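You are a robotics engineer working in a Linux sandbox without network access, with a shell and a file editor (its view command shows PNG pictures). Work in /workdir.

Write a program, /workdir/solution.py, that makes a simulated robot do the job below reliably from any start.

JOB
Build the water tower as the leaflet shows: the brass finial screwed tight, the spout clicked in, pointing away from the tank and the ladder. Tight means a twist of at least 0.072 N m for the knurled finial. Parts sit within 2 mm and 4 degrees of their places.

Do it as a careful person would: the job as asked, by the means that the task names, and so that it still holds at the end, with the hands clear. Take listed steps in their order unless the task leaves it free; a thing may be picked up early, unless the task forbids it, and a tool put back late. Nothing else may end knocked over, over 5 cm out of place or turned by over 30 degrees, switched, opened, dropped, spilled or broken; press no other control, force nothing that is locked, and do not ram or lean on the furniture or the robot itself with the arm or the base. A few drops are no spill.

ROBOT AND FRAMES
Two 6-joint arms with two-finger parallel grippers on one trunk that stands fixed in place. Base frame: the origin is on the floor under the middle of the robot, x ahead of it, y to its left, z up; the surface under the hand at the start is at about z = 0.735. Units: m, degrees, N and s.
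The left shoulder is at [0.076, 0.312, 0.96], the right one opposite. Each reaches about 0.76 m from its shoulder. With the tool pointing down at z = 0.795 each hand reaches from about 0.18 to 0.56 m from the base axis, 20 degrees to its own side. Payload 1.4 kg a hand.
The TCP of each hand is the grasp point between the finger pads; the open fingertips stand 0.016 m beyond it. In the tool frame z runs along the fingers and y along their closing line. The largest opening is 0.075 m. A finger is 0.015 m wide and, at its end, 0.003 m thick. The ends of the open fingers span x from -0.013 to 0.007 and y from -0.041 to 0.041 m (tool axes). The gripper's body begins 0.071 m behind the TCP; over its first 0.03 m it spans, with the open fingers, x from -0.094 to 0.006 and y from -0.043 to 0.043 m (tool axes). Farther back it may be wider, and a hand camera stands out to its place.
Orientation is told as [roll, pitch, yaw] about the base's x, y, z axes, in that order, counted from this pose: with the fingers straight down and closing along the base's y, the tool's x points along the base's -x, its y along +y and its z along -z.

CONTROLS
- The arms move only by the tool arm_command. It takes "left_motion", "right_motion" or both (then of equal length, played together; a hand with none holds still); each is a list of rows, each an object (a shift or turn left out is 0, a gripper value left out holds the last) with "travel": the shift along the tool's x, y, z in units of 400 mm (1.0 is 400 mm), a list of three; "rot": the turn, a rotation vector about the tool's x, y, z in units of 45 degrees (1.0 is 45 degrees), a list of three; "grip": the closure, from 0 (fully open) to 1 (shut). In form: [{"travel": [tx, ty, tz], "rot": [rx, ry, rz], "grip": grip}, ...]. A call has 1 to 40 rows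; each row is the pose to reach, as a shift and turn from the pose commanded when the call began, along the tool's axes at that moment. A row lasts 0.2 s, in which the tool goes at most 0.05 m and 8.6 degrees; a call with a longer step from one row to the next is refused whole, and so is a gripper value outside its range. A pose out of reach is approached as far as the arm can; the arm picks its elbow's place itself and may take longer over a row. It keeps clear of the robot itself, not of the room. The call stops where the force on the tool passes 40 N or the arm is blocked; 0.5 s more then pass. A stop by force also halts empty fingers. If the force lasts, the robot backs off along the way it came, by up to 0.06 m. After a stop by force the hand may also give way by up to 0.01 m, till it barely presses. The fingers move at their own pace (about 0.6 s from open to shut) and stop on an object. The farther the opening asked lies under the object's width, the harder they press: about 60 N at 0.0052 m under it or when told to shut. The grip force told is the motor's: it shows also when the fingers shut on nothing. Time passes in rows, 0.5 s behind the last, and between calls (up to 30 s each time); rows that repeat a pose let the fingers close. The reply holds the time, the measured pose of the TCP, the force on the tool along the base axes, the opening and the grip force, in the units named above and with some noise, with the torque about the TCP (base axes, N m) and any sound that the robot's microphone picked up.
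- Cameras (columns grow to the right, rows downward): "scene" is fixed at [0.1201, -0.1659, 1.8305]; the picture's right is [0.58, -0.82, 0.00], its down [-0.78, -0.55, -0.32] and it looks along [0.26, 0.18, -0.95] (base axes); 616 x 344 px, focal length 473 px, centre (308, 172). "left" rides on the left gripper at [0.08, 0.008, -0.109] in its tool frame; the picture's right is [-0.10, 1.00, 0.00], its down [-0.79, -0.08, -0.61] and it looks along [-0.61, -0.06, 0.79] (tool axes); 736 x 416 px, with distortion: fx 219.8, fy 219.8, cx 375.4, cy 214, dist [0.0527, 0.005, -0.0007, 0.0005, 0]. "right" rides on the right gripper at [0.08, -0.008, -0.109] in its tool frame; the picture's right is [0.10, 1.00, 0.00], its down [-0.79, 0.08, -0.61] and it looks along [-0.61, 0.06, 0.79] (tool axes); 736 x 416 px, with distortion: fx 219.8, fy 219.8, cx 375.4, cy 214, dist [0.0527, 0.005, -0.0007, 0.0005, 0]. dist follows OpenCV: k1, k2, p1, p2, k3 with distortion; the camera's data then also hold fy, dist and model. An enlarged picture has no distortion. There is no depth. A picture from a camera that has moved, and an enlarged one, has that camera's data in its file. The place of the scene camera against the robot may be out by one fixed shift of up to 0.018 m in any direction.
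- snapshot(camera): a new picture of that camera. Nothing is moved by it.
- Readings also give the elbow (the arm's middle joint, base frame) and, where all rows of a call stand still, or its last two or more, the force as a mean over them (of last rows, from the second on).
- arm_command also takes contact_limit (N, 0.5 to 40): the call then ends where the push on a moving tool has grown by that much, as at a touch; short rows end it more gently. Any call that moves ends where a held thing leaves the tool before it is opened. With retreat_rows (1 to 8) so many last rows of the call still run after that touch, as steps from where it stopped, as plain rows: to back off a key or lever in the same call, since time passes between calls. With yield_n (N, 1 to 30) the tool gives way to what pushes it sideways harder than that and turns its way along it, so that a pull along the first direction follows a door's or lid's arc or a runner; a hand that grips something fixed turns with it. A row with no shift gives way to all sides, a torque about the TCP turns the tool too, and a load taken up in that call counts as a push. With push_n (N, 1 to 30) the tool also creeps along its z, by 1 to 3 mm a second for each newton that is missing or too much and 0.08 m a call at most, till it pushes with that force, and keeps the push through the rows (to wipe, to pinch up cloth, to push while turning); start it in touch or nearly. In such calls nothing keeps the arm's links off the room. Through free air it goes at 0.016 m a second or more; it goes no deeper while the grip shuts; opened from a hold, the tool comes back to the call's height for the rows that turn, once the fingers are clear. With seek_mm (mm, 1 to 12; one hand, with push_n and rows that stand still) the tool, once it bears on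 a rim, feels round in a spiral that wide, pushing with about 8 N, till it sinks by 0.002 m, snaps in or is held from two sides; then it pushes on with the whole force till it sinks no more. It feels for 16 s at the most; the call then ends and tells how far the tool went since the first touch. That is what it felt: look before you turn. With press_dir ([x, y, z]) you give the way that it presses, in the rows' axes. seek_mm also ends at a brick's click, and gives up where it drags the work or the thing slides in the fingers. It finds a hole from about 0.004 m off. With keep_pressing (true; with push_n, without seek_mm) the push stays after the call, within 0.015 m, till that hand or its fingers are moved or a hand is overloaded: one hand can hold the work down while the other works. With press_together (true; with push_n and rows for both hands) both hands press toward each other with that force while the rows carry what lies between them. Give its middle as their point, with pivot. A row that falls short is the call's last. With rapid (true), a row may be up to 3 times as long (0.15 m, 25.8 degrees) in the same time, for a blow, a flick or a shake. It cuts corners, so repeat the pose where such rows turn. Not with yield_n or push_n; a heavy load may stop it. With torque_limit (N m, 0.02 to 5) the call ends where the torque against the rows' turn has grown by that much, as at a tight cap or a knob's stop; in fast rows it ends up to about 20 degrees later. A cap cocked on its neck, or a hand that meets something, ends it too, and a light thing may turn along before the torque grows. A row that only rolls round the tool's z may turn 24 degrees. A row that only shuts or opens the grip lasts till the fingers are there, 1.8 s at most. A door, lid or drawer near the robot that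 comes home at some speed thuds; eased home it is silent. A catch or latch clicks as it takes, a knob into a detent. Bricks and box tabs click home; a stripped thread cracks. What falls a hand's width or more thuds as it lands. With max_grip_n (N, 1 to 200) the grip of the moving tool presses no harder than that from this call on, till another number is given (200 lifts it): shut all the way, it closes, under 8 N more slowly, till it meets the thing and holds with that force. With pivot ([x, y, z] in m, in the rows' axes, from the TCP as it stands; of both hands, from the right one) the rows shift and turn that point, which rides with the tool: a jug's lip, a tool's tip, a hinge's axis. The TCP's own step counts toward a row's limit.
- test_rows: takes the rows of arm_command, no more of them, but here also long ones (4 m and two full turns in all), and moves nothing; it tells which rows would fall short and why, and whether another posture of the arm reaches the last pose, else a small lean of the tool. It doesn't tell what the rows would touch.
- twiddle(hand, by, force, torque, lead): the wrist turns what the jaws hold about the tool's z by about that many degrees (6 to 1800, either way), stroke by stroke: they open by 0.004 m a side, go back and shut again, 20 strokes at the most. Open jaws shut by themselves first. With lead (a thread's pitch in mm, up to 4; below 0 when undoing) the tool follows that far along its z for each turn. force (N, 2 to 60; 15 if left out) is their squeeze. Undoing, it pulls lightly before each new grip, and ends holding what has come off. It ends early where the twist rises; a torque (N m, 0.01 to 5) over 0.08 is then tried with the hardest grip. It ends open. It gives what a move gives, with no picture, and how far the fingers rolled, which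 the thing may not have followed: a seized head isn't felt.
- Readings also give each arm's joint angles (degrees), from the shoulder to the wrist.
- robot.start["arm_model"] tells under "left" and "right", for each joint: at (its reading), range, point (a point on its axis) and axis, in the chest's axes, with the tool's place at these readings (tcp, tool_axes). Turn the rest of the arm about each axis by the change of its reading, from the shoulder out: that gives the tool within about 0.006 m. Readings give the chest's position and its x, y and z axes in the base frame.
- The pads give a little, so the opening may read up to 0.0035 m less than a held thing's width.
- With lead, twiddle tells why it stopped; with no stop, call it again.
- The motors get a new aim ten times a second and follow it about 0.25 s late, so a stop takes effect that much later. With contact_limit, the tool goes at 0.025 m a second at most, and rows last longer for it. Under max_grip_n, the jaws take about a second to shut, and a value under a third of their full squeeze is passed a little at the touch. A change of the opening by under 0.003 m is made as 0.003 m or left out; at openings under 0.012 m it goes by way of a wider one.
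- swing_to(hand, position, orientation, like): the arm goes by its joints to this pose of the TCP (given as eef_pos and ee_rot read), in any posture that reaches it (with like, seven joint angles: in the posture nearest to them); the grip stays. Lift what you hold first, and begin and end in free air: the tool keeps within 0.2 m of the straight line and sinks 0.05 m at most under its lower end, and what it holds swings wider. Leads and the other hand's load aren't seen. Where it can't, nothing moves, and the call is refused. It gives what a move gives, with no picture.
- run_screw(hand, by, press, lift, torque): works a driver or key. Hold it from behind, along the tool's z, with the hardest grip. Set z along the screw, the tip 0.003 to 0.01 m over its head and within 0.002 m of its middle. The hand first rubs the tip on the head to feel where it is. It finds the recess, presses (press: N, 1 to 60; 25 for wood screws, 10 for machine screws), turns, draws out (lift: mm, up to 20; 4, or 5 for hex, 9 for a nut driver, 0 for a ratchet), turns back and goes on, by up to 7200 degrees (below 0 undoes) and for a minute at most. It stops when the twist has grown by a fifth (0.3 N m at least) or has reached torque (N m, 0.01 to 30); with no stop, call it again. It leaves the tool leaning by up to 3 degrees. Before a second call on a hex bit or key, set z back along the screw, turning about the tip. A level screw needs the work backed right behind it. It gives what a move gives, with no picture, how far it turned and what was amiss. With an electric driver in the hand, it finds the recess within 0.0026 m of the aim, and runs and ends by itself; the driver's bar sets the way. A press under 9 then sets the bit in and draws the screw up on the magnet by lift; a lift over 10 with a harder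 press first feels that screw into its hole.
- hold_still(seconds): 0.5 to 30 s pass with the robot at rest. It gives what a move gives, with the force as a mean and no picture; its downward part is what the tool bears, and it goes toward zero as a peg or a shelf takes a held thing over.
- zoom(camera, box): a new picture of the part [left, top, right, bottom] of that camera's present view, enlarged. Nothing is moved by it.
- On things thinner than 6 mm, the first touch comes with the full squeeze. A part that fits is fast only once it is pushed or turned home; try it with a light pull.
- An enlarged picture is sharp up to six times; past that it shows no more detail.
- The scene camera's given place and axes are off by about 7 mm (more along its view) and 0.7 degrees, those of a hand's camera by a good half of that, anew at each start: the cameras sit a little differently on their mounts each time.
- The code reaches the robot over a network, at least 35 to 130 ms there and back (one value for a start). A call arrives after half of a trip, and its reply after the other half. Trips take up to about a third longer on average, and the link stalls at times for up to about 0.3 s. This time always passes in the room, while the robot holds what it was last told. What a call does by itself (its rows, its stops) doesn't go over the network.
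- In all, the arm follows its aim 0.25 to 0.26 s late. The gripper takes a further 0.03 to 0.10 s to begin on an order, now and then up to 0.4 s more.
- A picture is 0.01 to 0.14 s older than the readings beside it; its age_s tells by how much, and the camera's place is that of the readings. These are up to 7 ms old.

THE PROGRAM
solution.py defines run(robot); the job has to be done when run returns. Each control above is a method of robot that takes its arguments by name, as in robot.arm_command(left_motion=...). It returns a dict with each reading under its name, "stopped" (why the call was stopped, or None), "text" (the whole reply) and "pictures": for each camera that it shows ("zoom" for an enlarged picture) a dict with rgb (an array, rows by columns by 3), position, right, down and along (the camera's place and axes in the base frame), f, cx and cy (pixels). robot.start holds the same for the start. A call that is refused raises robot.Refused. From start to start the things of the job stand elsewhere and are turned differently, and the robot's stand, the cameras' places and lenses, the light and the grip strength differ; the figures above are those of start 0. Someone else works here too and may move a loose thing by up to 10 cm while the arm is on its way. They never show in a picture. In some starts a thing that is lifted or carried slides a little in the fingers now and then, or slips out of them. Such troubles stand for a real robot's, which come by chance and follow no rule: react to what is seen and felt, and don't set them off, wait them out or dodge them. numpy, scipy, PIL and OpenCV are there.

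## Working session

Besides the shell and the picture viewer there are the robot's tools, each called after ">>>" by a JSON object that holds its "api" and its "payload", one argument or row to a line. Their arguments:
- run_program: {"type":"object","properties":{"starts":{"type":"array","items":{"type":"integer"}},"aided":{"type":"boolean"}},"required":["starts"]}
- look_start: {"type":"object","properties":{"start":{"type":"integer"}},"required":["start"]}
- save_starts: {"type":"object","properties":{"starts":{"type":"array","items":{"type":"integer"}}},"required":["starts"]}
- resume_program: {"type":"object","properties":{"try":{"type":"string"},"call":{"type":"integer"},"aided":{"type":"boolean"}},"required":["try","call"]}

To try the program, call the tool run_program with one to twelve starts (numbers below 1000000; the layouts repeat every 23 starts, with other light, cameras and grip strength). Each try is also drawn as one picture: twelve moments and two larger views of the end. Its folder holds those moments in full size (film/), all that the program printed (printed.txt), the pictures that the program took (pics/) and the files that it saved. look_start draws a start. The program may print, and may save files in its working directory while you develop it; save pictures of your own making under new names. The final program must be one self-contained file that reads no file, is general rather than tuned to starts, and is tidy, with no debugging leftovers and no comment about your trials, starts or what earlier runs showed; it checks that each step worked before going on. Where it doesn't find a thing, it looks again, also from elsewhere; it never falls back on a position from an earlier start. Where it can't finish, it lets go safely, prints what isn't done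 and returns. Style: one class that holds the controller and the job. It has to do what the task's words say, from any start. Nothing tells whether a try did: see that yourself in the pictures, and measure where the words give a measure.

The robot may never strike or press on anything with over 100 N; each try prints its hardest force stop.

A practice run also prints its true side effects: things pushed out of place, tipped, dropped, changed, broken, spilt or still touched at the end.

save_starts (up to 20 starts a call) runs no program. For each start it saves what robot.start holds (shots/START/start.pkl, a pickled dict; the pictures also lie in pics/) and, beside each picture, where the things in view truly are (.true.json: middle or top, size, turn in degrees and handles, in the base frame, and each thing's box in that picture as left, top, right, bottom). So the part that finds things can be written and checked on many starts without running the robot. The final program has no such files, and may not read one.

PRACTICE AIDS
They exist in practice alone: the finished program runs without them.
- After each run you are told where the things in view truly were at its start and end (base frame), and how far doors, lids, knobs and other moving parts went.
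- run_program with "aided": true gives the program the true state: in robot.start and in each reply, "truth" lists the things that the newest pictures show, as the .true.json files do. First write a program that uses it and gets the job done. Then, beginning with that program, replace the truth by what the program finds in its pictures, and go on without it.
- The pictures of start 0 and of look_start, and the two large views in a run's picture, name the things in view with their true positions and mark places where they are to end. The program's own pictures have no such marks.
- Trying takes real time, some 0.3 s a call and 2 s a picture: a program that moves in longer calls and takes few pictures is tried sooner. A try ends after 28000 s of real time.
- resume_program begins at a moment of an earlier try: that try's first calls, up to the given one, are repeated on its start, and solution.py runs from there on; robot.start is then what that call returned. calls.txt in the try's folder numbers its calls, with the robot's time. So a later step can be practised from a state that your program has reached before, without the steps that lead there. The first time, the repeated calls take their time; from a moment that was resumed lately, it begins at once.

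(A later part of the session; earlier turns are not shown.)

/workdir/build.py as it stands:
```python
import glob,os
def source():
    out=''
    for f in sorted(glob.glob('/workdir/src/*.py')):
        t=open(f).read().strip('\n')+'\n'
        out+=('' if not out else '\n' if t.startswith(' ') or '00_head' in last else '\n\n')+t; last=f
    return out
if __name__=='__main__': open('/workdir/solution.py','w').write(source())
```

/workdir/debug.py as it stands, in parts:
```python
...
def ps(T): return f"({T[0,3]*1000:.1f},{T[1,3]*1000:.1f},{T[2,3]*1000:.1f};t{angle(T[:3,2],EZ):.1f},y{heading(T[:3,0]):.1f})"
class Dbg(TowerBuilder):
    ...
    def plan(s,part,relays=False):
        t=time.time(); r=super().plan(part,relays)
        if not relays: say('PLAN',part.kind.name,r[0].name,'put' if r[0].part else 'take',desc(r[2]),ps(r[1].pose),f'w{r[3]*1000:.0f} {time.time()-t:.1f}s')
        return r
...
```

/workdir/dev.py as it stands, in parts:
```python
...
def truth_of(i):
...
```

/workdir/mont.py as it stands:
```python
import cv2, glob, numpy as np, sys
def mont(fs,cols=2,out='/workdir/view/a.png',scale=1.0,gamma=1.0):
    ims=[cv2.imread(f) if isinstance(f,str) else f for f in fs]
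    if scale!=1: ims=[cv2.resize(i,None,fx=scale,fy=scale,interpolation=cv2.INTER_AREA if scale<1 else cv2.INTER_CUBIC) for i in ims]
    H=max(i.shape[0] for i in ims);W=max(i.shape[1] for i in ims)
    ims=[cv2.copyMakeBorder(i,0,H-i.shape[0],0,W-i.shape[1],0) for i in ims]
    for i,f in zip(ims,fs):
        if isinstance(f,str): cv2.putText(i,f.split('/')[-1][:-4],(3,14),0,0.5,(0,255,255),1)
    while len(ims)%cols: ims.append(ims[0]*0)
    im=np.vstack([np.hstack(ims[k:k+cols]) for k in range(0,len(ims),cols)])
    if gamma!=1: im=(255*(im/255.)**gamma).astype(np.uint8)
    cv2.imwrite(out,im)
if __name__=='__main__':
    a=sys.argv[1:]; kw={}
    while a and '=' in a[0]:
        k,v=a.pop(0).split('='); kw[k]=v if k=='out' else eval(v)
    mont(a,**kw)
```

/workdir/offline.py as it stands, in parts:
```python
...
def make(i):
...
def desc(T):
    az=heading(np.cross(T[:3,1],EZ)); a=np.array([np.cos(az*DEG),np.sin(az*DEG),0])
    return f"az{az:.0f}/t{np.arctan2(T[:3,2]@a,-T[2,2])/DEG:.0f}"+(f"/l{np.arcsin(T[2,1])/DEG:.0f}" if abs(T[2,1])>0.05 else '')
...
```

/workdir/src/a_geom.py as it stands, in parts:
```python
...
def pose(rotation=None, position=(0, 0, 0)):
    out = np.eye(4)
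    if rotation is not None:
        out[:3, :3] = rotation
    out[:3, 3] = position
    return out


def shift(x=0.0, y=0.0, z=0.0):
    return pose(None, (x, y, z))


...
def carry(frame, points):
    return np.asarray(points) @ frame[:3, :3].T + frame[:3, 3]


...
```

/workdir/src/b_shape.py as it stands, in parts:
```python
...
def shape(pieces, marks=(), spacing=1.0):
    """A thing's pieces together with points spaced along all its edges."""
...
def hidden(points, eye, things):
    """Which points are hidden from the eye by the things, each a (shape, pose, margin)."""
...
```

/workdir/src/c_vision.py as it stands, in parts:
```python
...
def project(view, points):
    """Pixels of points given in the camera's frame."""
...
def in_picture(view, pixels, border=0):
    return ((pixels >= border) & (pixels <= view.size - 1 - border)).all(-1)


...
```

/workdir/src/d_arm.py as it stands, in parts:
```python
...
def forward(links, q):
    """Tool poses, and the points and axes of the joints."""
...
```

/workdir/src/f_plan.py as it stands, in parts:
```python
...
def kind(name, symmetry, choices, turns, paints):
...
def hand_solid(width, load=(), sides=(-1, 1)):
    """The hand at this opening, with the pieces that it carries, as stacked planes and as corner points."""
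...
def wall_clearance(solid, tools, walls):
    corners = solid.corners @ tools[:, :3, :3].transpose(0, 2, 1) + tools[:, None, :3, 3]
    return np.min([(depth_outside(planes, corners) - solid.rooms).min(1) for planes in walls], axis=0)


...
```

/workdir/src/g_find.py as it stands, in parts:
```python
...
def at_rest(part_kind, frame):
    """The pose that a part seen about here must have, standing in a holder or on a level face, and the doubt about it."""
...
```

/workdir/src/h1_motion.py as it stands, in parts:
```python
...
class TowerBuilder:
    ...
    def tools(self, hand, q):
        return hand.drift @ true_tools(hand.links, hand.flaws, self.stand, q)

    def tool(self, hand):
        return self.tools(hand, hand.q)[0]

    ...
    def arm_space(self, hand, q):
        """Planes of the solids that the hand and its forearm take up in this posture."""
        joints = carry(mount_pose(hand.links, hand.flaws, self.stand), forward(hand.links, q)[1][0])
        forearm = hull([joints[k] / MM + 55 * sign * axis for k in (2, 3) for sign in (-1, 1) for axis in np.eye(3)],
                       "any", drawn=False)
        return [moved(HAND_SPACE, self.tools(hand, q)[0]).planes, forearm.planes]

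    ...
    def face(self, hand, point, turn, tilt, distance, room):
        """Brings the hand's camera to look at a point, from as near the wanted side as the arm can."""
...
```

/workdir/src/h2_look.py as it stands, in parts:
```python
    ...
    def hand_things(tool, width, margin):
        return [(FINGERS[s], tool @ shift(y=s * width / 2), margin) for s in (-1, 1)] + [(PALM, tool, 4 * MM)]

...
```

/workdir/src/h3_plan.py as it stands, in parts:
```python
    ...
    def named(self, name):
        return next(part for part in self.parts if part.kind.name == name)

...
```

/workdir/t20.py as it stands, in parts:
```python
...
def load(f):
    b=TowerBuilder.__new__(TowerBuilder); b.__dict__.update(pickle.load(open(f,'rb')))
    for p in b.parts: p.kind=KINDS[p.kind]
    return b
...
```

View /workdir/view/a.png

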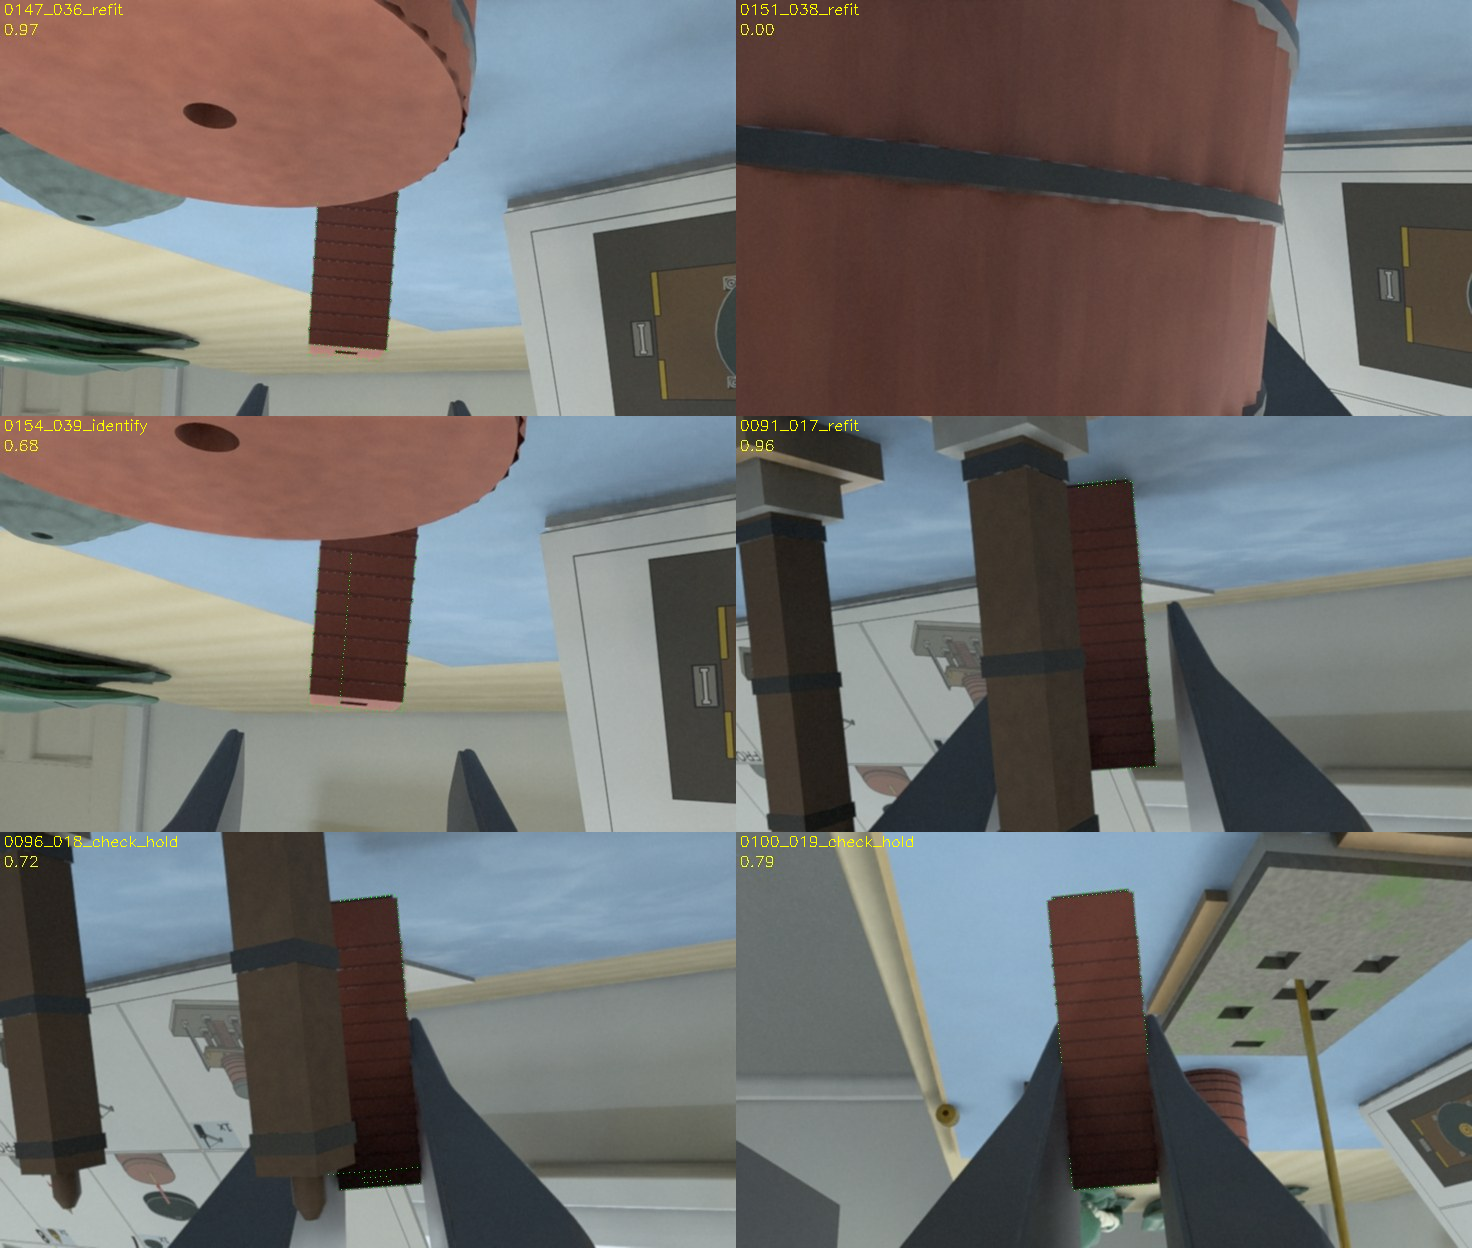

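```bash
cd /workdir && awk -F'[][]' '$2>=776 && $2<=830' runs/024_start0/log.txt | cut -c1-150 ; echo; awk -F'[][]' '$2>=765 && $2<=820' runs/024_start16/log.txt | cut -c1-150
```

```text
[776] stroke r n35 lag [-1.3  0.1  0.1  0.3  0.3  0.4] F [-5.  -3.3  1.3] w13.2 tcp [ -5.8   5.  166.7]
[777] set_jaws r n1 lag [-0.3  0.3 -1.1  0.1  0.4  0.2] F [-1.8 -3.4 -0.5] w24.3 tcp [ -4.8   5.2 165.5]
[778] stroke r n36 lag [ 1.8 -1.  -0.5  0.1 -0.3 -0.2] F [-5.6 -0.7  0.5] w24.3 tcp [  1.7  -7.7 167.1]
[778] STROKE z149.23 36 30.0 None
[779]   fit register 0.85/284 [ 1.  -0.8 -0.2  0.   0.3 -0.2] sd [0.1 0.3 0.2 0.1 0.1 0.2]
[779]   fit refit 0.86/139 [-0.7  0.4 -0.4  0.  -0.2  0. ] sd [0.  0.5 0.2 0.5 0.2 0.1]
[780] trim r n1 lag [ 1.5 -0.8 -0.1  0.1 -0.7  0. ] F [ 1.3 -0.5  0.8] w24.3 tcp [ -0.3  -6.4 167.7]
[781] set_jaws r n4 lag [ 0.2 -0.3 -0.4 -0.  -0.1  0.1] F [ 0.3 -0.5  1.6] w13.2 tcp [ -1.6  -5.9 167.4]
[782] stroke r n36 lag [-1.2  0.4  0.9  0.5  0.7  0.8] F [-5.1 -1.8  2.4] w13.2 tcp [ -5.7   5.3 167.2]
[783] set_jaws r n1 lag [ 0.3 -0.   0.9  0.3  0.2  0.7] F [-1.6 -0.9  1.3] w24.3 tcp [ -4.2   4.8 167.1]
[784] stroke r n36 lag [ 1.2 -0.2 -0.5  0.2 -0.2 -0.2] F [-4.  -0.4 -0.5] w24.3 tcp [  1.1  -6.9 166.8]
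[784] STROKE z148.87 36 30.0 None
[785]   fit register 0.77/286 [-1.2 -0.4  0.3  0.2 -0.5  0.2] sd [0.1 0.2 0.2 0.1 0.1 0.2]
[785]   fit refit 0.87/140 [ 1.1  0.3 -0.2 -0.2  0.5  0. ] sd [0.  0.5 0.2 0.5 0.2 0.1]
[786] trim r n1 lag [ 2.3 -0.3 -1.4  0.1 -0.  -0.3] F [3.9 0.8 0.3] w24.3 tcp [  1.2  -6.8 166.2]
[787] trim r n1 lag [ 1.5 -0.4 -1.6  0.   0.1 -0.3] F [ 2.2  1.  -0.4] w24.3 tcp [ -0.5  -6.7 166.6]
[788] set_jaws r n4 lag [ 1.5 -0.1 -1.2  0.   0.   0. ] F [0.7 0.3 0.3] w13.2 tcp [ -0.4  -6.4 167. ]
[789] stroke r n36 lag [-2.2  1.  -0.   0.7  0.7  0.8] F [-4.8 -2.3  1. ] w13.2 tcp [ -6.7   5.9 166.1]
[790] set_jaws r n1 lag [-0.7  0.1 -0.3  0.4  0.1  0.6] F [-2.6 -2.   0.3] w24.3 tcp [ -5.2   5.  165.7]
[791] stroke r n36 lag [ 1.2 -0.3 -0.5  0.1 -0.2 -0.2] F [-5.1 -0.9 -1.4] w24.3 tcp [  1.1  -7.  166.6]
[791] STROKE z148.70 36 30.0 None
[792]   fit register 0.80/286 [ 0.4  0.5 -0.2 -0.2  0.1 -0. ] sd [0.1 0.3 0.2 0.1 0.1 0.2]
[792]   fit refit 0.85/136 [-0.3 -0.1 -0.6  0.2 -0.1  0. ] sd [0.  0.5 0.2 0.5 0.2 0.1]
[793] trim r n1 lag [ 1.  -0.3  0.   0.1 -0.  -0.2] F [-3.6 -0.9 -0.8] w24.3 tcp [ -0.2  -6.7 167.1]
[794] set_jaws r n4 lag [ 0.8 -0.3 -0.3  0.1  0.   0. ] F [ 0.2 -0.9 -0.5] w13.2 tcp [ -0.4  -6.7 166.8]
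[795] stroke r n36 lag [0. 0. 0. 0. 0. 0.] F [-0.7 -0.3  0.3] w13.2 tcp [ -5.5  -5.8 167. ]
[795] SETBACK finial the right hand was stopped: stopped in row 12 (right hand): the force on the tool passed its limit at 40 N (the readings are from
[796] set_jaws r n1 lag [0.1 0.  0.  0.  0.  0. ] F [0.  0.5 0. ] w24.3 tcp [ -5.4  -5.8 167. ]
[797] recover r n9 lag [ 1.2 -0.3 -1.8 -0.2  0.  -0.4] F [-0.5  0.2 -1.9] w24.3 tcp [-10.7 -16.  208.5]
[798] set_jaws r n1 lag [ 1.3 -0.3 -1.6 -0.2  0.  -0.4] F [-0.4  1.2 -1.3] w24.3 tcp [-10.6 -16.  208.7]
[799] travel r n9 lag [ 0.4 -0.  -0.4 -0.3  0.  -0.2] F [-2.7 -0.6 -1.9] w24.3 tcp [ -2.9 -18.  209.6]
[801]   fit look 0.71/693 [ 0.2 -0.6  0.4 -0.  -0.1 -0.2] sd [0.2 0.2 0.3 0.1 0.1 0.1]
[802]   fit register 0.82/324 [ 2.6 -0.3 -0.3  0.2  0.4  0.8] sd [0.1 0.3 0.3 0.1 0.1 0.2]
[802]   fit refit 0.83/139 [-0.5 -0.  -0.3  0.4 -0.7  0. ] sd [0.1 0.5 0.4 0.5 0.2 0.1]
[803] screw r n10 lag [-0.2 -0.7  0.4 -0.3 -0.1 -0.2] F [-3.1 -0.9  0.4] w24.3 tcp [ -1.4  -7.2 166.6]
[804]   fit register 0.83/278 [-0.6  1.7  0.2  0.  -0.  -0. ] sd [0.1 0.2 0.2 0.1 0.1 0.2]
[804]   fit refit 0.84/141 [-0.   0.1  0.5 -0.1  0.1  0. ] sd [0.1 0.5 0.2 0.5 0.2 0.1]
[805] trim r n1 lag [ 0.5 -0.9  0.3 -0.4 -0.  -0.2] F [-3.1 -1.7 -1.1] w24.3 tcp [ -0.5  -7.  166.5]
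[806] trim r n1 lag [ 0.2 -1.3 -1.5 -0.3  0.  -0.2] F [5.  2.4 0. ] w24.3 tcp [ -1.4  -7.1 164.9]
[807] trim r n1 lag [ 0.1 -0.6 -2.  -0.2  0.  -0. ] F [-1.8 -0.5 -1.2] w24.3 tcp [ -1.4  -6.  165.4]
[808] trim r n1 lag [ 0.9  0.4 -0.8 -0.1 -0.1  0. ] F [-1.3 -1.5 -0.8] w24.3 tcp [ -0.5  -5.4 167.4]
[809] set_jaws r n4 lag [ 0.4 -0.2 -0.9 -0.1  0.1 -0. ] F [-1.2 -0.4  0.4] w14.0 tcp [ -1.   -6.  167.3]
[810] stroke r n36 lag [-1.1 -0.9  0.8 -0.3  0.2  0.4] F [-3.8 -4.2  0.2] w14.0 tcp [ -4.8   4.7 166.4]
[811] set_jaws r n1 lag [-0.6 -1.1  1.  -0.3  0.1  0.2] F [-2.1 -1.3  0.3] w24.0 tcp [ -4.3   4.5 166.6]
[812] stroke r n36 lag [ 0.8  0.   0.3 -0.4 -0.2 -0.4] F [-2.9 -1.3 -0.1] w24.0 tcp [ -0.5  -6.5 167. ]
[812] STROKE z148.29 36 30.0 None
[813]   fit register 0.84/272 [ 1.5 -1.9  0.1  0.  -0.1 -0. ] sd [0.1 0.2 0.2 0.1 0.1 0.2]
[813]   fit refit 0.83/141 [-0.3 -0.  -0.3 -0.4  0.   0. ] sd [0.1 0.5 0.3 0.5 0.2 0.1]
[814] trim r n1 lag [ 0.  -0.7 -0.7 -0.4 -0.  -0.3] F [3.7 1.5 0. ] w24.0 tcp [ -2.1  -7.1 165.4]
[815] trim r n1 lag [-0.7 -1.1 -1.4 -0.5  0.  -0.4] F [ 2.6  1.9 -0.1] w24.0 tcp [ -2.2  -7.1 165.3]
[816] trim r n1 lag [-0.5 -0.1 -1.2 -0.5 -0.1 -0.3] F [-1.9 -0.2 -0.6] w24.0 tcp [ -1.5  -5.8 166.2]
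[817] trim r n1 lag [-0.6  0.3 -1.2 -0.5 -0.1 -0.2] F [-1.2 -0.5 -0.7] w24.0 tcp [ -1.4  -5.8 166.2]
[818] set_jaws r n4 lag [-1.4  0.3 -0.2 -0.2  0.3 -0.2] F [1.9 1.3 2.9] w13.8 tcp [ -2.2  -5.8 167.2]
[819] stroke r n36 lag [0. 0. 0. 0. 0. 0.] F [2.3 3.3 2.7] w13.8 tcp [ -7.9   1.6 166.7]
[820] set_jaws r n1 lag [-0.7 -0.3 -1.1 -0.2  0.   0.2] F [1.7 1.6 0.7] w23.8 tcp [ -8.6   1.3 165.6]
[821] stroke r n25 lag [ 0.3  0.9 -0.2  0.1 -0.1 -0. ] F [-4.6 -1.3 -1.3] w23.8 tcp [ -0.9  -5.6 166.1]
[821] STROKE z147.95 36 30.0 93.6
[822]   fit register 0.84/271 [-0.3  0.2 -0.5  0.  -0.  -0.1] sd [0.1 0.2 0.2 0.1 0.1 0.2]
[822]   fit refit 0.87/141 [ 0.2 -0.1  0.3 -0.  -0.   0. ] sd [0.1 0.5 0.2 0.5 0.2 0.1]
[823] trim r n1 lag [ 0.7  0.4 -0.3  0.1  0.1  0.1] F [3.7 1.8 0.9] w23.8 tcp [ -0.8  -6.9 166.6]
[824] set_jaws r n4 lag [-0.6  0.5 -0.1  0.3  0.2  0.1] F [-1.1  0.   0.1] w13.5 tcp [ -2.1  -6.8 166.8]
[825] stroke r n35 lag [0. 0. 0. 0. 0. 0.] F [-2.8 -0.9 -0.2] w13.5 tcp [ -2.9  -5.7 166.6]
[826] set_jaws r n1 lag [ 0.3 -0.2  0.1 -0.  -0.1  0.2] F [-4.2 -0.8 -0.6] w23.5 tcp [ -2.6  -5.9 166.7]
[827] stroke r n1 lag [-0.  -0.2  0.8 -0.2  0.   0.3] F [-4.8 -0.4 -0.7] w23.5 tcp [ -1.2  -6.7 167.4]
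[827] STROKE z148.25 36 30.0 0.0
[828] screw r n6 lag [-0.1 -0.3 -1.  -0.2  0.2  0.2] F [-2.7 -0.9 -2.5] w23.5 tcp [ -3.3 -18.4 209.8]
[828] PLAN ladder right take az90/t50 (-55.0,300.0,0.0;t0.0,y0.0) w14 0.7s
[829] set_jaws r n1 lag [-0.3  0.5 -0.  -0.2  0.2  0.4] F [-2.3 -0.7 -1.1] w33.5 tcp [ -3.5 -17.6 210.8]
[830] travel r n18 lag [-2.8 -0.5  1.6 -0.   0.1  0.6] F [-0.1  0.1  2.5] w33.5 tcp [-57.8 266.9  86.4]

[765] stroke r n36 lag [ 0.4 -0.3  0.4  0.2 -0.4 -0.3] F [-6.7 -1.5 -0.9] w24.2 tcp [  1.5  -7.  168.5]
[765] STROKE z149.62 36 30.0 None
[766]   fit register 0.84/309 [ 0.2 -0.3 -0.2  0.1 -0.   0.1] sd [0.1 0.3 0.2 0.1 0.1 0.2]
[766]   fit refit 0.80/138 [-0.1  0.3 -0.4  0.2 -0.1 -0. ] sd [0.1 0.5 0.3 0.5 0.3 0.1]
[767] trim r n1 lag [-0.  -0.2  0.6  0.1 -0.4 -0.5] F [1.9 1.4 0.8] w24.2 tcp [  0.7  -6.5 167.9]
[768] set_jaws r n4 lag [-0.4  0.   0.9  0.2 -0.3 -0. ] F [2.3 0.7 3.5] w13.3 tcp [  0.3  -6.3 168.2]
[769] stroke r n36 lag [-1.5  0.7  1.   0.4  0.1  0.5] F [-4.1 -3.3  1.6] w13.3 tcp [ -6.8   4.7 167.5]
[770] set_jaws r n1 lag [-1.5  0.7  1.5  0.4  0.1  0.5] F [-0.1  0.2 -0.3] w24.2 tcp [ -6.8   4.7 168. ]
[771] stroke r n36 lag [-0.1 -1.   0.8  0.2 -0.1 -0.3] F [-5.4 -1.7 -0.6] w24.2 tcp [  1.   -7.6 168.5]
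[771] STROKE z149.25 36 30.0 None
[772]   fit register 0.83/309 [-0.3  0.4 -0.  -0.1 -0.  -0. ] sd [0.1 0.3 0.2 0.1 0.1 0.2]
[772]   fit refit 0.83/132 [-0.   0.2 -0.3  0.1  0.1 -0. ] sd [0.1 0.5 0.3 0.5 0.3 0.1]
[773] trim r n1 lag [-0.2 -0.7  0.6  0.4 -0.2 -0.1] F [-2.7 -1.   0.6] w24.2 tcp [  1.   -6.5 167.3]
[774] set_jaws r n4 lag [-0.5 -1.   0.4  0.3  0.1  0.1] F [-4.  -2.  -0.7] w13.5 tcp [  0.7  -6.8 167. ]
[775] stroke r n36 lag [-2.1  1.4  0.3  0.7  0.2  0.5] F [-3.5 -3.7 -0.2] w13.5 tcp [ -7.4   5.3 166.5]
[776] set_jaws r n1 lag [-2.1  1.4  0.6  0.8  0.2  0.5] F [-0.3 -1.   0.1] w24.4 tcp [ -7.4   5.3 166.9]
[777] stroke r n36 lag [-0.4 -0.3  0.4  0.2 -0.4 -0.3] F [-5.5 -1.6 -1.5] w24.4 tcp [  0.7  -7.  167.8]
[777] STROKE z148.92 36 30.0 None
[778]   fit register 0.76/311 [1.4 0.5 0.  0.  0.6 0.2] sd [0.1 0.3 0.2 0.1 0.1 0.2]
[778]   fit refit 0.80/132 [-0.8 -0.4 -0.2 -0.2 -0.7 -0. ] sd [0.1 0.5 0.3 0.5 0.3 0.1]
[779] trim r n1 lag [ 0.1 -0.6  0.6  0.1 -0.4 -0.3] F [-5.4 -2.1 -1.2] w24.4 tcp [  1.4  -7.1 167.4]
[780] set_jaws r n4 lag [-2.1 -0.3  0.4  0.2  0.2 -0. ] F [1.1 0.8 1.5] w13.3 tcp [ -0.7  -6.7 167.1]
[781] stroke r n36 lag [0. 0. 0. 0. 0. 0.] F [-4.3 -2.8 -0.1] w13.3 tcp [ -0.1  -6.5 167.8]
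[781] SETBACK finial the right hand was stopped: stopped in row 1 (right hand): the force on the tool passed its limit at 40 N (the readings are from 
[782] set_jaws r n1 lag [ 0.  -0.1  0.3  0.  -0.1 -0.1] F [ 0.  -0.3  0.5] w24.2 tcp [ -0.1  -6.6 168.1]
[783] recover r n10 lag [-0.1  0.4 -2.4 -0.2  0.1 -0.2] F [-0.7  0.  -1.7] w24.2 tcp [  2.2 -17.9 209.1]
[784] set_jaws r n1 lag [ 0.   0.4 -2.3 -0.2  0.1 -0.2] F [-0.3  0.4 -1.2] w24.2 tcp [  2.3 -17.9 209.2]
[785] travel r n7 lag [-0.9  0.6 -0.8 -0.   0.4  0.2] F [5.1 1.4 0.8] w24.2 tcp [  2.3 -17.6 209.8]
[787]   fit look 0.77/718 [ 0.6  0.8  0.8 -0.   0.2  0.1] sd [0.2 0.2 0.3 0.  0.1 0.1]
[788]   fit register 0.83/301 [ 0.1 -0.1  0.   0.  -0.   0.1] sd [0.1 0.3 0.3 0.1 0.1 0.1]
[788]   fit refit 0.85/125 [ 1.1  0.1 -1.   0.7  1.2 -0. ] sd [0.1 0.5 0.4 0.6 0.3 0.1]
[789] screw r n9 lag [-0.8  0.2  1.8  0.3 -0.1 -0. ] F [ 0.2 -1.1  1.9] w24.2 tcp [  0.3  -6.5 168. ]
[790]   fit register 0.83/315 [ 0.2 -0.3 -0.7  0.1 -0.  -0.1] sd [0.1 0.3 0.2 0.1 0.1 0.2]
[790]   fit refit 0.82/130 [ 0.   0.1  0.6 -0.6 -0.3 -0. ] sd [0.1 0.5 0.3 0.5 0.3 0.1]
[791] trim r n1 lag [-1.2  0.4  1.6  0.5 -0.1 -0. ] F [ 0.3 -0.4  1.5] w24.2 tcp [  0.6  -6.4 166.7]
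[792] set_jaws r n4 lag [-1.2  0.4  1.5  0.2 -0.1  0. ] F [-4.1 -1.8  1.7] w13.3 tcp [  0.7  -6.4 166.6]
[793] stroke r n35 lag [ 0.  -0.6  0.8 -0.  -0.4  0.6] F [-2.6 -3.5  0.6] w13.3 tcp [ -5.3   3.4 166.5]
[794] set_jaws r n1 lag [ 0.5 -0.1  0.7  0.1 -0.5  0. ] F [-2.8 -3.5 -0.5] w24.2 tcp [ -4.8   3.8 166.4]
[795] stroke r n36 lag [-0.6 -1.6  0.4  0.  -0.3 -0.4] F [-4.3 -1.  -1.1] w24.2 tcp [  0.5  -8.3 167.1]
[795] STROKE z148.31 36 30.0 None
[796]   fit register 0.73/311 [ 0.3 -1.9 -0.2  0.1 -0.3 -0.8] sd [0.1 0.3 0.2 0.1 0.1 0.2]
[796]   fit refit 0.81/132 [ 0.7  0.2 -0.  -0.2  0.3 -0. ] sd [0.1 0.5 0.3 0.5 0.3 0.1]
[797] trim r n1 lag [-1.1 -0.5  0.3  0.  -0.2  0. ] F [-3.  -0.6  0.5] w24.2 tcp [  0.5  -5.6 166.6]
[798] trim r n1 lag [-0.7 -0.5  0.2 -0.  -0.1  0. ] F [-0.2  0.1  0.2] w24.2 tcp [  1.3  -6.4 166.6]
[799] set_jaws r n4 lag [-0.6 -0.   0.6  0.1 -0.1  0. ] F [2.2 0.5 3.3] w13.3 tcp [  1.4  -5.9 167. ]
[800] stroke r n36 lag [ 0.   0.8  1.3  0.3 -0.2  0.6] F [-1.6 -0.1  0.2] w13.3 tcp [ -5.3   4.7 166.9]
[801] set_jaws r n1 lag [-0.1  1.   1.6  0.3 -0.3  0.7] F [-1.  -0.6 -0.1] w24.2 tcp [ -5.4   4.9 167.2]
[802] stroke r n36 lag [-0.1 -1.2 -0.3 -0.  -0.5 -0.4] F [-0.6 -0.1 -0.6] w24.2 tcp [  1.   -7.9 166.5]
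[802] STROKE z148.27 36 30.0 None
[803]   fit register 0.82/308 [ 0.3  0.7 -0.1  0.1  0.3  0. ] sd [0.1 0.3 0.2 0.1 0.1 0.2]
[803]   fit refit 0.83/130 [-0.7  0.1 -0.  -0.3 -0.2  0. ] sd [0.1 0.5 0.3 0.5 0.3 0.1]
[804] trim r n1 lag [ 0.2 -1.3 -0.1 -0.2 -0.4 -0.5] F [-4.5 -1.2 -1.9] w24.2 tcp [  1.4  -6.9 166.8]
[805] set_jaws r n4 lag [-0.6 -0.3  0.2 -0.2 -0.4 -0.3] F [-0.6 -0.7 -0.5] w13.3 tcp [  0.6  -5.9 167.1]
[806] stroke r n36 lag [0. 0. 0. 0. 0. 0.] F [2.6 3.1 3.2] w13.3 tcp [ -6.3   4.3 166.9]
[807] set_jaws r n1 lag [ 0.4  0.8  0.1  0.1 -0.1 -0. ] F [ 0.2 -0.1  0.3] w24.2 tcp [ -5.9   5.1 167. ]
[808] stroke r n35 lag [-0.6 -1.  -0.1  0.  -0.1 -0.3] F [-4.3 -0.4 -0.2] w24.2 tcp [  0.6  -7.7 166.5]
[808] STROKE z148.25 36 30.0 132.6
[809]   fit register 0.81/311 [-0.5  0.1 -0.2  0.1 -0.  -1. ] sd [0.1 0.3 0.2 0.1 0.1 0.2]
[809]   fit refit 0.82/129 [ 0.4  0.3 -0.2  0.2 -0.   0. ] sd [0.1 0.5 0.3 0.5 0.3 0.1]
[810] trim r n1 lag [-0.4  0.1  0.1 -0.  -0.1  0.5] F [3.1 0.8 1.6] w24.2 tcp [  1.3  -5.7 166.7]
[811] trim r n1 lag [-0.9  0.2 -1.  -0.1  0.1  0.7] F [ 5.7  2.2 -0.1] w24.2 tcp [  0.7  -6.3 165.3]
[812] trim r n1 lag [-1.   0.4 -1.9 -0.2  0.3  0.8] F [-0.8  0.  -1.2] w24.2 tcp [  0.8  -6.3 165.1]
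[813] trim r n1 lag [-0.6  0.4 -1.8 -0.   0.2  0.5] F [2.6 1.  0.3] w24.2 tcp [  1.4  -6.6 165.9]
[814] set_jaws r n4 lag [-0.2  0.  -0.3 -0.1  0.4  0.4] F [-3.5 -1.  -0.5] w13.3 tcp [  1.8  -7.  167.4]
[815] stroke r n35 lag [0. 0. 0. 0. 0. 0.] F [-3.1 -1.1 -0.4] w13.3 tcp [ -3.   -5.6 167.1]
[816] set_jaws r n1 lag [ 0.1 -0.2  0.1  0.   0.  -0.1] F [-1.1 -0.6 -1. ] w24.2 tcp [ -2.9  -5.8 167.2]
[817] stroke r n8 lag [ 0.3 -0.1  0.7 -0.4  0.  -0.2] F [-4.3 -1.6 -0.6] w24.2 tcp [  1.4  -6.8 167.1]
[817] STROKE z148.01 36 30.0 27.3
[818] screw r n6 lag [ 0.9 -0.6 -3.  -0.4  0.3 -0. ] F [-1.1  1.1 -1.6] w24.2 tcp [  4.4 -18.9 207.5]
[818] PLAN ladder right take az90/t50 (-55.0,300.0,0.0;t0.0,y0.0) w14 1.3s
[819] set_jaws r n1 lag [ 0.2  0.1  0.5 -0.3 -0.1  0.1] F [-3.4 -1.  -1.7] w34.3 tcp [  3.6 -18.1 211. ]
[820] travel r n18 lag [-1.1 -0.3  1.3 -0.3  0.1  0.4] F [ 0.3 -0.9  2.1] w34.3 tcp [-56.  267.   86.1]
```

```bash
cd /workdir && cat > t36.py <<'E'
from t20 import *
def segd(a,b,c,d):
    s=np.linspace(0,1,25)[:,None]; P=a+s*(b-a); Q=c+s*(d-c); return np.linalg.norm(P[:,None]-Q,axis=2).min()
for run,n in (('3',671),('9',107),('9',829),('11',301),('16',334)):
    f=[f for f in sorted(glob.glob(f'runs/024_start{run}/states/*.pkl')) if int(os.path.basename(f)[:4])>=n][0]
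    b=load(f); ch=[]
    for h in b.hands.values():
        T,P,A=forward(h.links,h.q); T=T[0]; P=P[0]
        w=carry(T@inv(h.links.home),h.links.wrist)
        ch.append(dict(up=(P[1],P[2]),fore=(P[2],P[3]),wr=(P[3],w),hand=(w,carry(T,[-0.045,0,-0.07])),fing=(carry(T,[-0.045,0,-0.07]),T[:3,3]),cam=(carry(T,[0,0,-0.13]),carry(T,[0.08,0,-0.12]))))
    d=sorted((round(segd(*ch[0][i],*ch[1][j])*1000),i,j) for i in ch[0] for j in ch[1])
    r,l=b.hands.values()
    print(f,d[:4], 'model',[round(wall_clearance(hand_solid(x.width),b.tool(x)[None],b.arm_space(y,y.q)).min()*1000) for x,y in((r,l),(l,r))])
E
python3 t36.py
```

```text
runs/024_start3/states/0671_finial.pkl [(112, 'hand', 'fing'), (113, 'fing', 'fing'), (143, 'wr', 'fing'), (152, 'cam', 'fing')] model [17, 13]
runs/024_start9/states/0108_shaft.pkl [(119, 'fing', 'fing'), (119, 'fing', 'hand'), (147, 'hand', 'hand'), (151, 'fing', 'cam')] model [31, 40]
runs/024_start9/states/0830_spout.pkl [(138, 'hand', 'up'), (138, 'wr', 'up'), (142, 'cam', 'up'), (156, 'fing', 'fing')] model [31, 43]
runs/024_start11/states/0302_leg.pkl [(130, 'fing', 'fing'), (131, 'hand', 'fing'), (150, 'fore', 'hand'), (150, 'fore', 'wr')] model [46, 44]
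runs/024_start16/states/0335_leg.pkl [(125, 'fing', 'fing'), (128, 'fing', 'hand'), (142, 'hand', 'hand'), (145, 'hand', 'fing')] model [32, 42]
```

```bash
cd /workdir && cat offline.py t23.py | head -90; cat > t37.py <<'E'
# where do loose parts lie over all layouts
from offline import *
rows={}
for i in range(23):
    try: O,t=truth_of(i)
    except Exception as e: print(i,'no',e); continue
    for n,c,yaw,tilt in t: rows.setdefault(n,[]).append((c*1000).round())
    print(i,O.round(3),[(n,tuple((c[:2]*1000).round().astype(int))) for n,c,y,ti in t if n in('spout','shaft')])
for n,r in rows.items(): r=np.array(r); print(n,len(r),r.min(0),r.max(0))
E
python3 t37.py | sed 's/np.int64//g'
```

```text
from dev import *
def true_pose(n,c,yaw,tilt):
    P=shift(*c)@spin(EZ,yaw)
    if n=='spout': return shift(z=max(0,0.006-c[2]) if c[0]>-0.165 else 0)@P@shift(0.0155,0.022)@pose(np.c_[EZ,-EX,-EY])
    if n=='finial': return settled(KINDS[n],P@shift(0,0.0125)@pose(np.c_[EX,EZ,-EY]))
    z=-0.009 if c[2]<0.025 and n=='shaft' else 0
    return shift(c[0],c[1],z)@spin(EZ,yaw+(90 if n=='deck' else 0))
def make(i):
    s=pickle.load(open(f'shots/{i}/start.pkl','rb')); O,T=truth_of(i)
    b=TowerBuilder(SimpleNamespace(start=s,Refused=KeyError)); b.stand=shift(*-O)
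    for n,c,y,t in T:
        if n not in('leg','ladder'): b.named(n).pose=true_pose(n,c,y,t)
    for h in b.hands.values():
        side=1 if h.name=='left' else -1
        h.q=backward(h.links,(shift(0.25,side*0.47,1.0)@leaning(side*40,15))[None])[0]
    return b
def desc(T):
    az=heading(np.cross(T[:3,1],EZ)); a=np.array([np.cos(az*DEG),np.sin(az*DEG),0])
    return f"az{az:.0f}/t{np.arctan2(T[:3,2]@a,-T[2,2])/DEG:.0f}"+(f"/l{np.arcsin(T[2,1])/DEG:.0f}" if abs(T[2,1])>0.05 else '')
def simulate(b,only=None):
    out=[]
    for p in b.parts:
        t=time.time(); s=''
        if only is None or p.kind.name in only:
          try:
            for k in range(5):
                h,st,T,w=b.plan(p); h.part=p; h.hold=inv(T)@p.pose; h.span=w
                h2,st,T2,w=b.plan(p); h.part=None; p.pose=T2@h.hold
                s+=f" {h.name[0]}:{desc(T)}>{desc(T2)}"+(f" w{w*1000:.0f}" if p.kind.name in('ladder','spout') else '')+(f" h{inv(h.hold)[2,3]*1000:.0f}" if st.seat else f"@{st.pose[0,3]*1000:.0f},{st.pose[1,3]*1000:.0f}")
                if st.seat: break
          except RuntimeError as e: s+=' FAIL '+str(e)
          out.append(f"{p.kind.name}{s} ({time.time()-t:.0f}s)")
        for h in b.hands.values(): h.part=None
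        p.pose=b.seat_of(p) if p.kind.name!='leg' or p.pose[2,3]<0.004 else p.pose; p.fitted=True
    return out
if __name__=='__main__':
    for i in eval(sys.argv[1]):
        b=make(i); print(i,-b.stand[:2,3],' | '.join(simulate(b,sys.argv[2:] or None)),flush=True)
from offline import *
import offline
def sim(b,names):
    out=[]
    for p in b.parts:
        t=time.time(); s=''
        if p.kind.name in names:
          try:
            for k in range(5):
                h,st,T,w=b.plan(p); h.part=p; h.hold=inv(T)@p.pose; h.span=w
                fl=wall_clearance(hand_solid(opening_for(w)),T[None],[np.array([[0,0,1,-ground(p.pose[:3,3])]])])[0]/MM
                h2,st,T2,w=b.plan(p); h.part=None; p.pose=T2@h.hold
                s+=f" {h.name[0]}:{desc(T)}>{desc(T2)} f{fl:.1f}"+(f" w{w*1000:.0f}" if p.kind.name in('ladder','spout') else '')+('' if st.seat else f"@{st.pose[0,3]*1000:.0f},{st.pose[1,3]*1000:.0f}")
                if st.seat: break
          except RuntimeError as e: s+=' FAIL '+str(e)
          out.append(f"{p.kind.name}{s} ({time.time()-t:.0f}s)")
        for h in b.hands.values(): h.part=None
        p.pose=b.seat_of(p); p.fitted=True
    return out
for i in eval(sys.argv[1]):
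    b=make(i); print(i,-b.stand[:2,3].round(3),' | '.join(sim(b,sys.argv[2:])),flush=True)
0 [ 0.415 -0.12   0.744] [('shaft', ((87), (267))), ('spout', ((-168), (195)))]
1 [ 0.465 -0.07   0.744] [('shaft', ((-104), (358))), ('spout', ((127), (198)))]
2 [ 0.515 -0.12   0.744] [('shaft', ((-135), (100))), ('spout', ((112), (103)))]
3 [ 0.515 -0.02   0.744] [('shaft', ((-162), (271))), ('spout', ((-145), (175)))]
4 [ 0.465 -0.12   0.744] [('shaft', ((-7), (308))), ('spout', ((-101), (72)))]
5 [ 0.415 -0.02   0.744] [('shaft', ((103), (155))), ('spout', ((80), (246)))]
6 [ 0.465 -0.02   0.744] [('shaft', ((47), (121))), ('spout', ((99), (112)))]
7 [ 0.415 -0.02   0.744] [('shaft', ((-105), (173))), ('spout', ((-121), (347)))]
8 [ 0.465 -0.02   0.744] [('shaft', ((-82), (173))), ('spout', ((-133), (6)))]
9 [ 0.465 -0.02   0.744] [('shaft', ((-162), (-126))), ('spout', ((113), (155)))]
10 [ 0.465 -0.12   0.744] [('shaft', ((-15), (392))), ('spout', ((-136), (-21)))]
11 [ 0.515 -0.12   0.744] [('shaft', ((-125), (80))), ('spout', ((27), (349)))]
12 [ 0.465 -0.12   0.744] [('shaft', ((-81), (375))), ('spout', ((-114), (172)))]
13 [ 0.465 -0.02   0.744] [('shaft', ((81), (36))), ('spout', ((-161), (-44)))]
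14 [ 0.465 -0.02   0.744] [('shaft', ((-140), (63))), ('spout', ((-88), (166)))]
15 [ 0.465 -0.02   0.744] [('shaft', ((106), (-75))), ('spout', ((-9), (137)))]
16 [ 0.415 -0.07   0.744] [('shaft', ((-112), (114))), ('spout', ((-87), (9)))]
17 [ 0.515 -0.07   0.744] [('shaft', ((-11), (-101))), ('spout', ((100), (133)))]
18 [ 0.465 -0.02   0.744] [('shaft', ((-148), (175))), ('spout', ((-42), (353)))]
19 [ 0.465 -0.12   0.744] [('shaft', ((-101), (-77))), ('spout', ((70), (106)))]
20 [ 0.415 -0.12   0.744] [('shaft', ((-158), (125))), ('spout', ((-132), (160)))]
21 [ 0.465 -0.07   0.744] [('shaft', ((-76), (-101))), ('spout', ((-87), (118)))]
22 [ 0.465 -0.07   0.744] [('shaft', ((-21), (183))), ('spout', ((30), (99)))]
shaft 23 [-162. -126.   22.] [106. 392.  31.]
leg 92 [ 25. 155.  34.] [ 25. 290.  34.]
deck 23 [-144. -368.    7.] [ 133. -151.    7.]
tank 23 [-137. -339.   25.] [ 115. -146.   25.]
roof 23 [-149. -369.   10.] [ 131. -153.   10.]
ladder 23 [-55. 300.  46.] [-55. 300.  46.]
finial 23 [-160. -360.    7.] [ 118. -145.    7.]
spout 23 [-168.  -44.    5.] [127. 353.   6.]
```

```bash
cd /workdir && cp -r src src_bak6 && cat > t38.py <<'E'
from offline import *
import dev
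G=np.mgrid[-0.17:0.141:0.02,-0.46:0.481:0.02].reshape(2,-1).T
G=G[~((np.abs(G[:,0])<0.055)&(np.abs(G[:,1])<0.08))]
G=np.c_[G,np.full(len(G),0.006)]
def setup(i):
    b=make(i)
    for p in b.parts:
        if p.kind.name not in('leg','ladder'): p.pose=None
    b.park=lambda h:None; b.route=lambda h,e,*a:e
    def tr(h,e): b.end=e
    b.travel=tr; return b
BS=[setup(i) for i in (0,3,2,5)]
TOWER=[(SHAPES[n],shift(z=z*MM),0.002) for n,z in(('shaft',8),('deck',70),('tank',79),('roof',129))]
def cover(b,v,tower):
    name,point,turn,tilt=v; h=b.hands[name]
    try: b.face(h,np.r_[point,0]*MM,turn,tilt,0.28,0.13)
    except RuntimeError: return np.zeros(len(G),bool)
    T=b.tools(h,b.end)[0]; eye=T@h.mount; ok=np.linalg.norm(G-eye[:3,3],axis=1)<0.40
    ok&=(eye[2,3]/np.linalg.norm(G-eye[:3,3],axis=1))>0.45
    for d in ((.025,0,0),(-.025,0,0),(0,.025,0),(0,-.025,0),(0,0,.05)):
        L=carry(inv(eye),G+d); ok&=(L[:,2]>0.05)&in_picture(h.optics,project(h.optics,L),3)
    bl=b.hand_things(T,0.075,0.008)+[(LEAFLET,BOARD_FRAME,0.0),(BASE,BOARD_FRAME,0.0)]+[(p.kind.body,p.pose,0.004) for p in b.parts if p.pose is not None]+(TOWER if tower else [])
    return ok&~hidden(G,eye[:3,3],bl)
def show(c):
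    xs=np.unique(G[:,0]); ys=np.unique(G[:,1])
    for x in xs[::-1]: print(''.join((lambda m: str(min(9,int(c[m][0]))) if m.any() else ' ')((G[:,0]==x)&(G[:,1]==y)) for y in ys[::-1]))
if __name__=='__main__':
    C=np.array([[cover(b,v,True) for b in BS] for v in VANTAGES]); show(C.sum(0).min(0))
    cands=[(n,(x,s*y),s*turn,tilt) for n,s in(('left',1),('right',-1)) for x in(-130,-90,-40,20,70) for y in(-40,20,80,140,200,260,320,380) for turn in(-45,-15,15,45) for tilt in(0,20)]
    C=np.array([[cover(b,v,True) for b in BS] for v in cands]); pickle.dump((cands,C),open('cover.pkl','wb'))
E
time python3 t38.py
```

```text
111110000000012443332322222211111123333332110111
111110000000112444444322222321111123333332112222
111110001000111334444322233332111233233332212222
112211000000012132244322233433212222333332222222
122223100000210122344       44433224333232222222
222223211001020403444       44555244433222122222
122222222223233454454       46665554443321122222
122222222332233454555       57655555443211222222
012222211322333445565       56665555533311222111
001222221012323345667       76555555543322122221
000112222223122234555666767666555555433322222211
000111122222122234455567655555454433332222222211
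000011111122112234455556555444222323222222222111
000011111111111224444455554443221002222222222111
000001111111110102223444443322110000111111221111
000000111111111111211233333221111001111111110000
real	1m25.813s
user	1m24.816s
sys	0m0.167s
```

```bash
cd /workdir && cat > t39.py <<'E'
from t38 import *
cands,C=pickle.load(open('cover.pkl','rb'))
w=np.where(np.abs(G[:,1])<0.39,1,0.25)
def val(cnt): return (w*(1-0.2**cnt)).sum()
def opt(n,fixed):
    ch=list(fixed)
    for k in range(len(ch),n):
        base=C[ch].sum(0) if ch else np.zeros(C.shape[1:],int); ch.append(int(np.argmax([val(base+c) for c in C])))
    for _ in range(4):
        for k in range(len(fixed),n):
            base=C[ch[:k]+ch[k+1:]].sum(0); ch[k]=int(np.argmax([val(base+c) for c in C]))
    return ch
ch=opt(4,[]); print([cands[k] for k in ch]); show(C[ch].sum(0).min(0))
ch=opt(8,ch); print([cands[k] for k in ch[4:]]); show(C[ch].sum(0).min(0))
ch=opt(14,ch); print([cands[k] for k in ch[8:]]); show(C[ch].sum(0).min(0))
E
python3 t39.py
```

```text
[('right', (-90, -200), -15, 0), ('left', (-40, 260), 45, 0), ('right', (-40, -140), 15, 0), ('left', (20, 320), -45, 0)]
011111211111111100001000001100000000001110000000
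011111211111111100001100111110000111111111100000
001111111112111110011111011110100111111111100000
001111121121111110111111011111110111211111100000
000111111120000010111       11110111211111100000
000111112001010000111       11110112211111000000
000111111222211111111       11112222211110010000
000011111222111111111       11112222211110110000
000011111222111111111       11112222211011000000
000001111011111111110       11122222211110001110
111111222211111111211111111222222222211001111110
111111222222222211112222222222222222111111111110
111111122222222111111222222222222221111111111111
111111112222211111111111222222222211111111111110
111111111111111111111111111222211111111111111000
010000001111111111111111111110111111111100000000
[('right', (70, -200), -15, 0), ('left', (-40, 260), -15, 0), ('right', (-40, -80), -45, 0), ('right', (-90, -380), -45, 20)]
022222211111111110101111112211112111122221111000
022222211111211222212211222232222233322222221100
012222211112222232222222122232322232333333321110
012222221121112122211111022233332222333333321110
011222221120011021211       33332223333333211110
001222222001020001211       33322223333333211111
010222222333323332221       33333333333332221111
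101122222223222322222       32333333343332332221
001122222223222212222       22212223333232222221
000112222022222211222       22232233323332222221
111112333322222211223333222333333333323222222221
111111233333333321222233333333333333223332222221
111111123333333222222333333333333332223332222221
111111112333322222222222222333333322222332222210
111111111122222222222221111222222111222322222110
010000001111122222222221111110111111111111111111
[('left', (20, 260), 45, 0), ('left', (-90, 200), 45, 20), ('right', (-40, -320), 45, 0), ('left', (-40, 380), 45, 0), ('right', (-40, -260), -45, 0), ('left', (20, 140), -15, 0)]
122222333344333322213332222322223223222221121001
132232333344533434434433333343333445432322333211
123232233345454454444444323343433444444444443321
123323232333324432334333132344443444445444443321
223333222232242241333       44443445555444333221
223333333004060302433       34433335555544432222
122333344555766654443       43444444555554433322
213344344445666654444       32444444565554443332
122343333345556544443       23223334555453333332
111333333044555533444       42344344545543333332
222345655544444433445555444543344444545433333321
223344566554444443444455555443334555445553333321
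333444445444444334444555544454444454445554443222
233333343444433333444444434444444434444554433311
233333222233333333344443333333333222344543333221
121211112222233333322433222321222222223332222222
```

```bash
cd /workdir && cat t35.py; ls runs/024_start22/states | tail -4; cat > t40.py <<'E'
from t20 import *
b=load('runs/024_start22/states/0822_spout.pkl'); p=b.named('spout')
print(ps(p.pose), p.pose.round(3)); g,_=at_rest(p.kind,p.pose); print(ps(g))
tp=make(22).named('spout').pose if False else None
import offline
tp=offline.make(22).named('spout').pose; print('true',ps(tp),tp.round(3))
for q in (g,tp):
    p.pose=q
    try: t=time.time(); h,st,T,w=b.plan(p); print(h.name,desc(T),w,time.time()-t)
    except RuntimeError as e: print(e,time.time()-t)
E
python3 t40.py
```

```text
from offline import *
b=make(22)
for p in b.parts: print(p.kind.name,(p.pose[:3,3]/MM).round(),round(heading(p.pose[:3,2])),round(heading(p.pose[:3,1])))
b.parts[-1].pose[2,3]=0.006
for p in b.parts[:-1]: p.pose=b.seat_of(p); p.fitted=True
part=b.parts[-1]; K=part.kind; st=b.stations(part,False); ob=b.obstacles(None,part)
n=grasp_nodes(st,K.twins,K.grasps,K.widths)
for h in b.hands.values():
    room=joint_room(h.links,b.joints(h,n.tools))
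    for k in (1,):
        idx=np.flatnonzero((n.place==k))
        print(h.name,k,len(idx),(room[idx]>1).sum())
        for i in idx[room[idx]>1][::3]:
            print('  ',desc(n.tools[i]),K.widths[n.grasp[i]],round(room[i]),b.station_cost(h,part,st[k],n.tools[i],K.widths[n.grasp[i]],ob,1.0))
h=b.hands['left']
room=joint_room(h.links,b.joints(h,n.tools))
for i in np.flatnonzero((n.place==1)&(np.abs(K.widths[n.grasp]-.0052)<1e-5)):
    T=n.tools[i]; sol=hand_solid(0.013)
    print(desc(T),[round(joint_room(hh.links,b.joints(hh,T))[0]) for hh in b.hands.values()],round(point_clearance(sol,T,ob[0])/MM,1),round(point_clearance(sol,T,carry(part.pose,K.skin))/MM,1))
0774_ladder.pkl
0788_ladder.pkl
0822_end.pkl
0822_spout.pkl
(52.8,84.0,7.4;t89.8,y88.8) [[ 0.003  0.    -1.     0.053]
 [ 0.132  0.991  0.001  0.084]
 [ 0.991 -0.132  0.003  0.007]
 [ 0.     0.     0.     1.   ]]
(52.8,84.0,7.4;t89.8,y88.8)
true (52.0,83.5,6.0;t90.0,y0.0) [[ 0.    -0.    -1.     0.052]
 [ 0.     1.    -0.     0.083]
 [ 1.     0.     0.     0.006]
 [ 0.     0.     0.     1.   ]]
no way to grasp the spout 2.4783451557159424
left az-70/t35 0.005200000000000001 3.015155076980591
```

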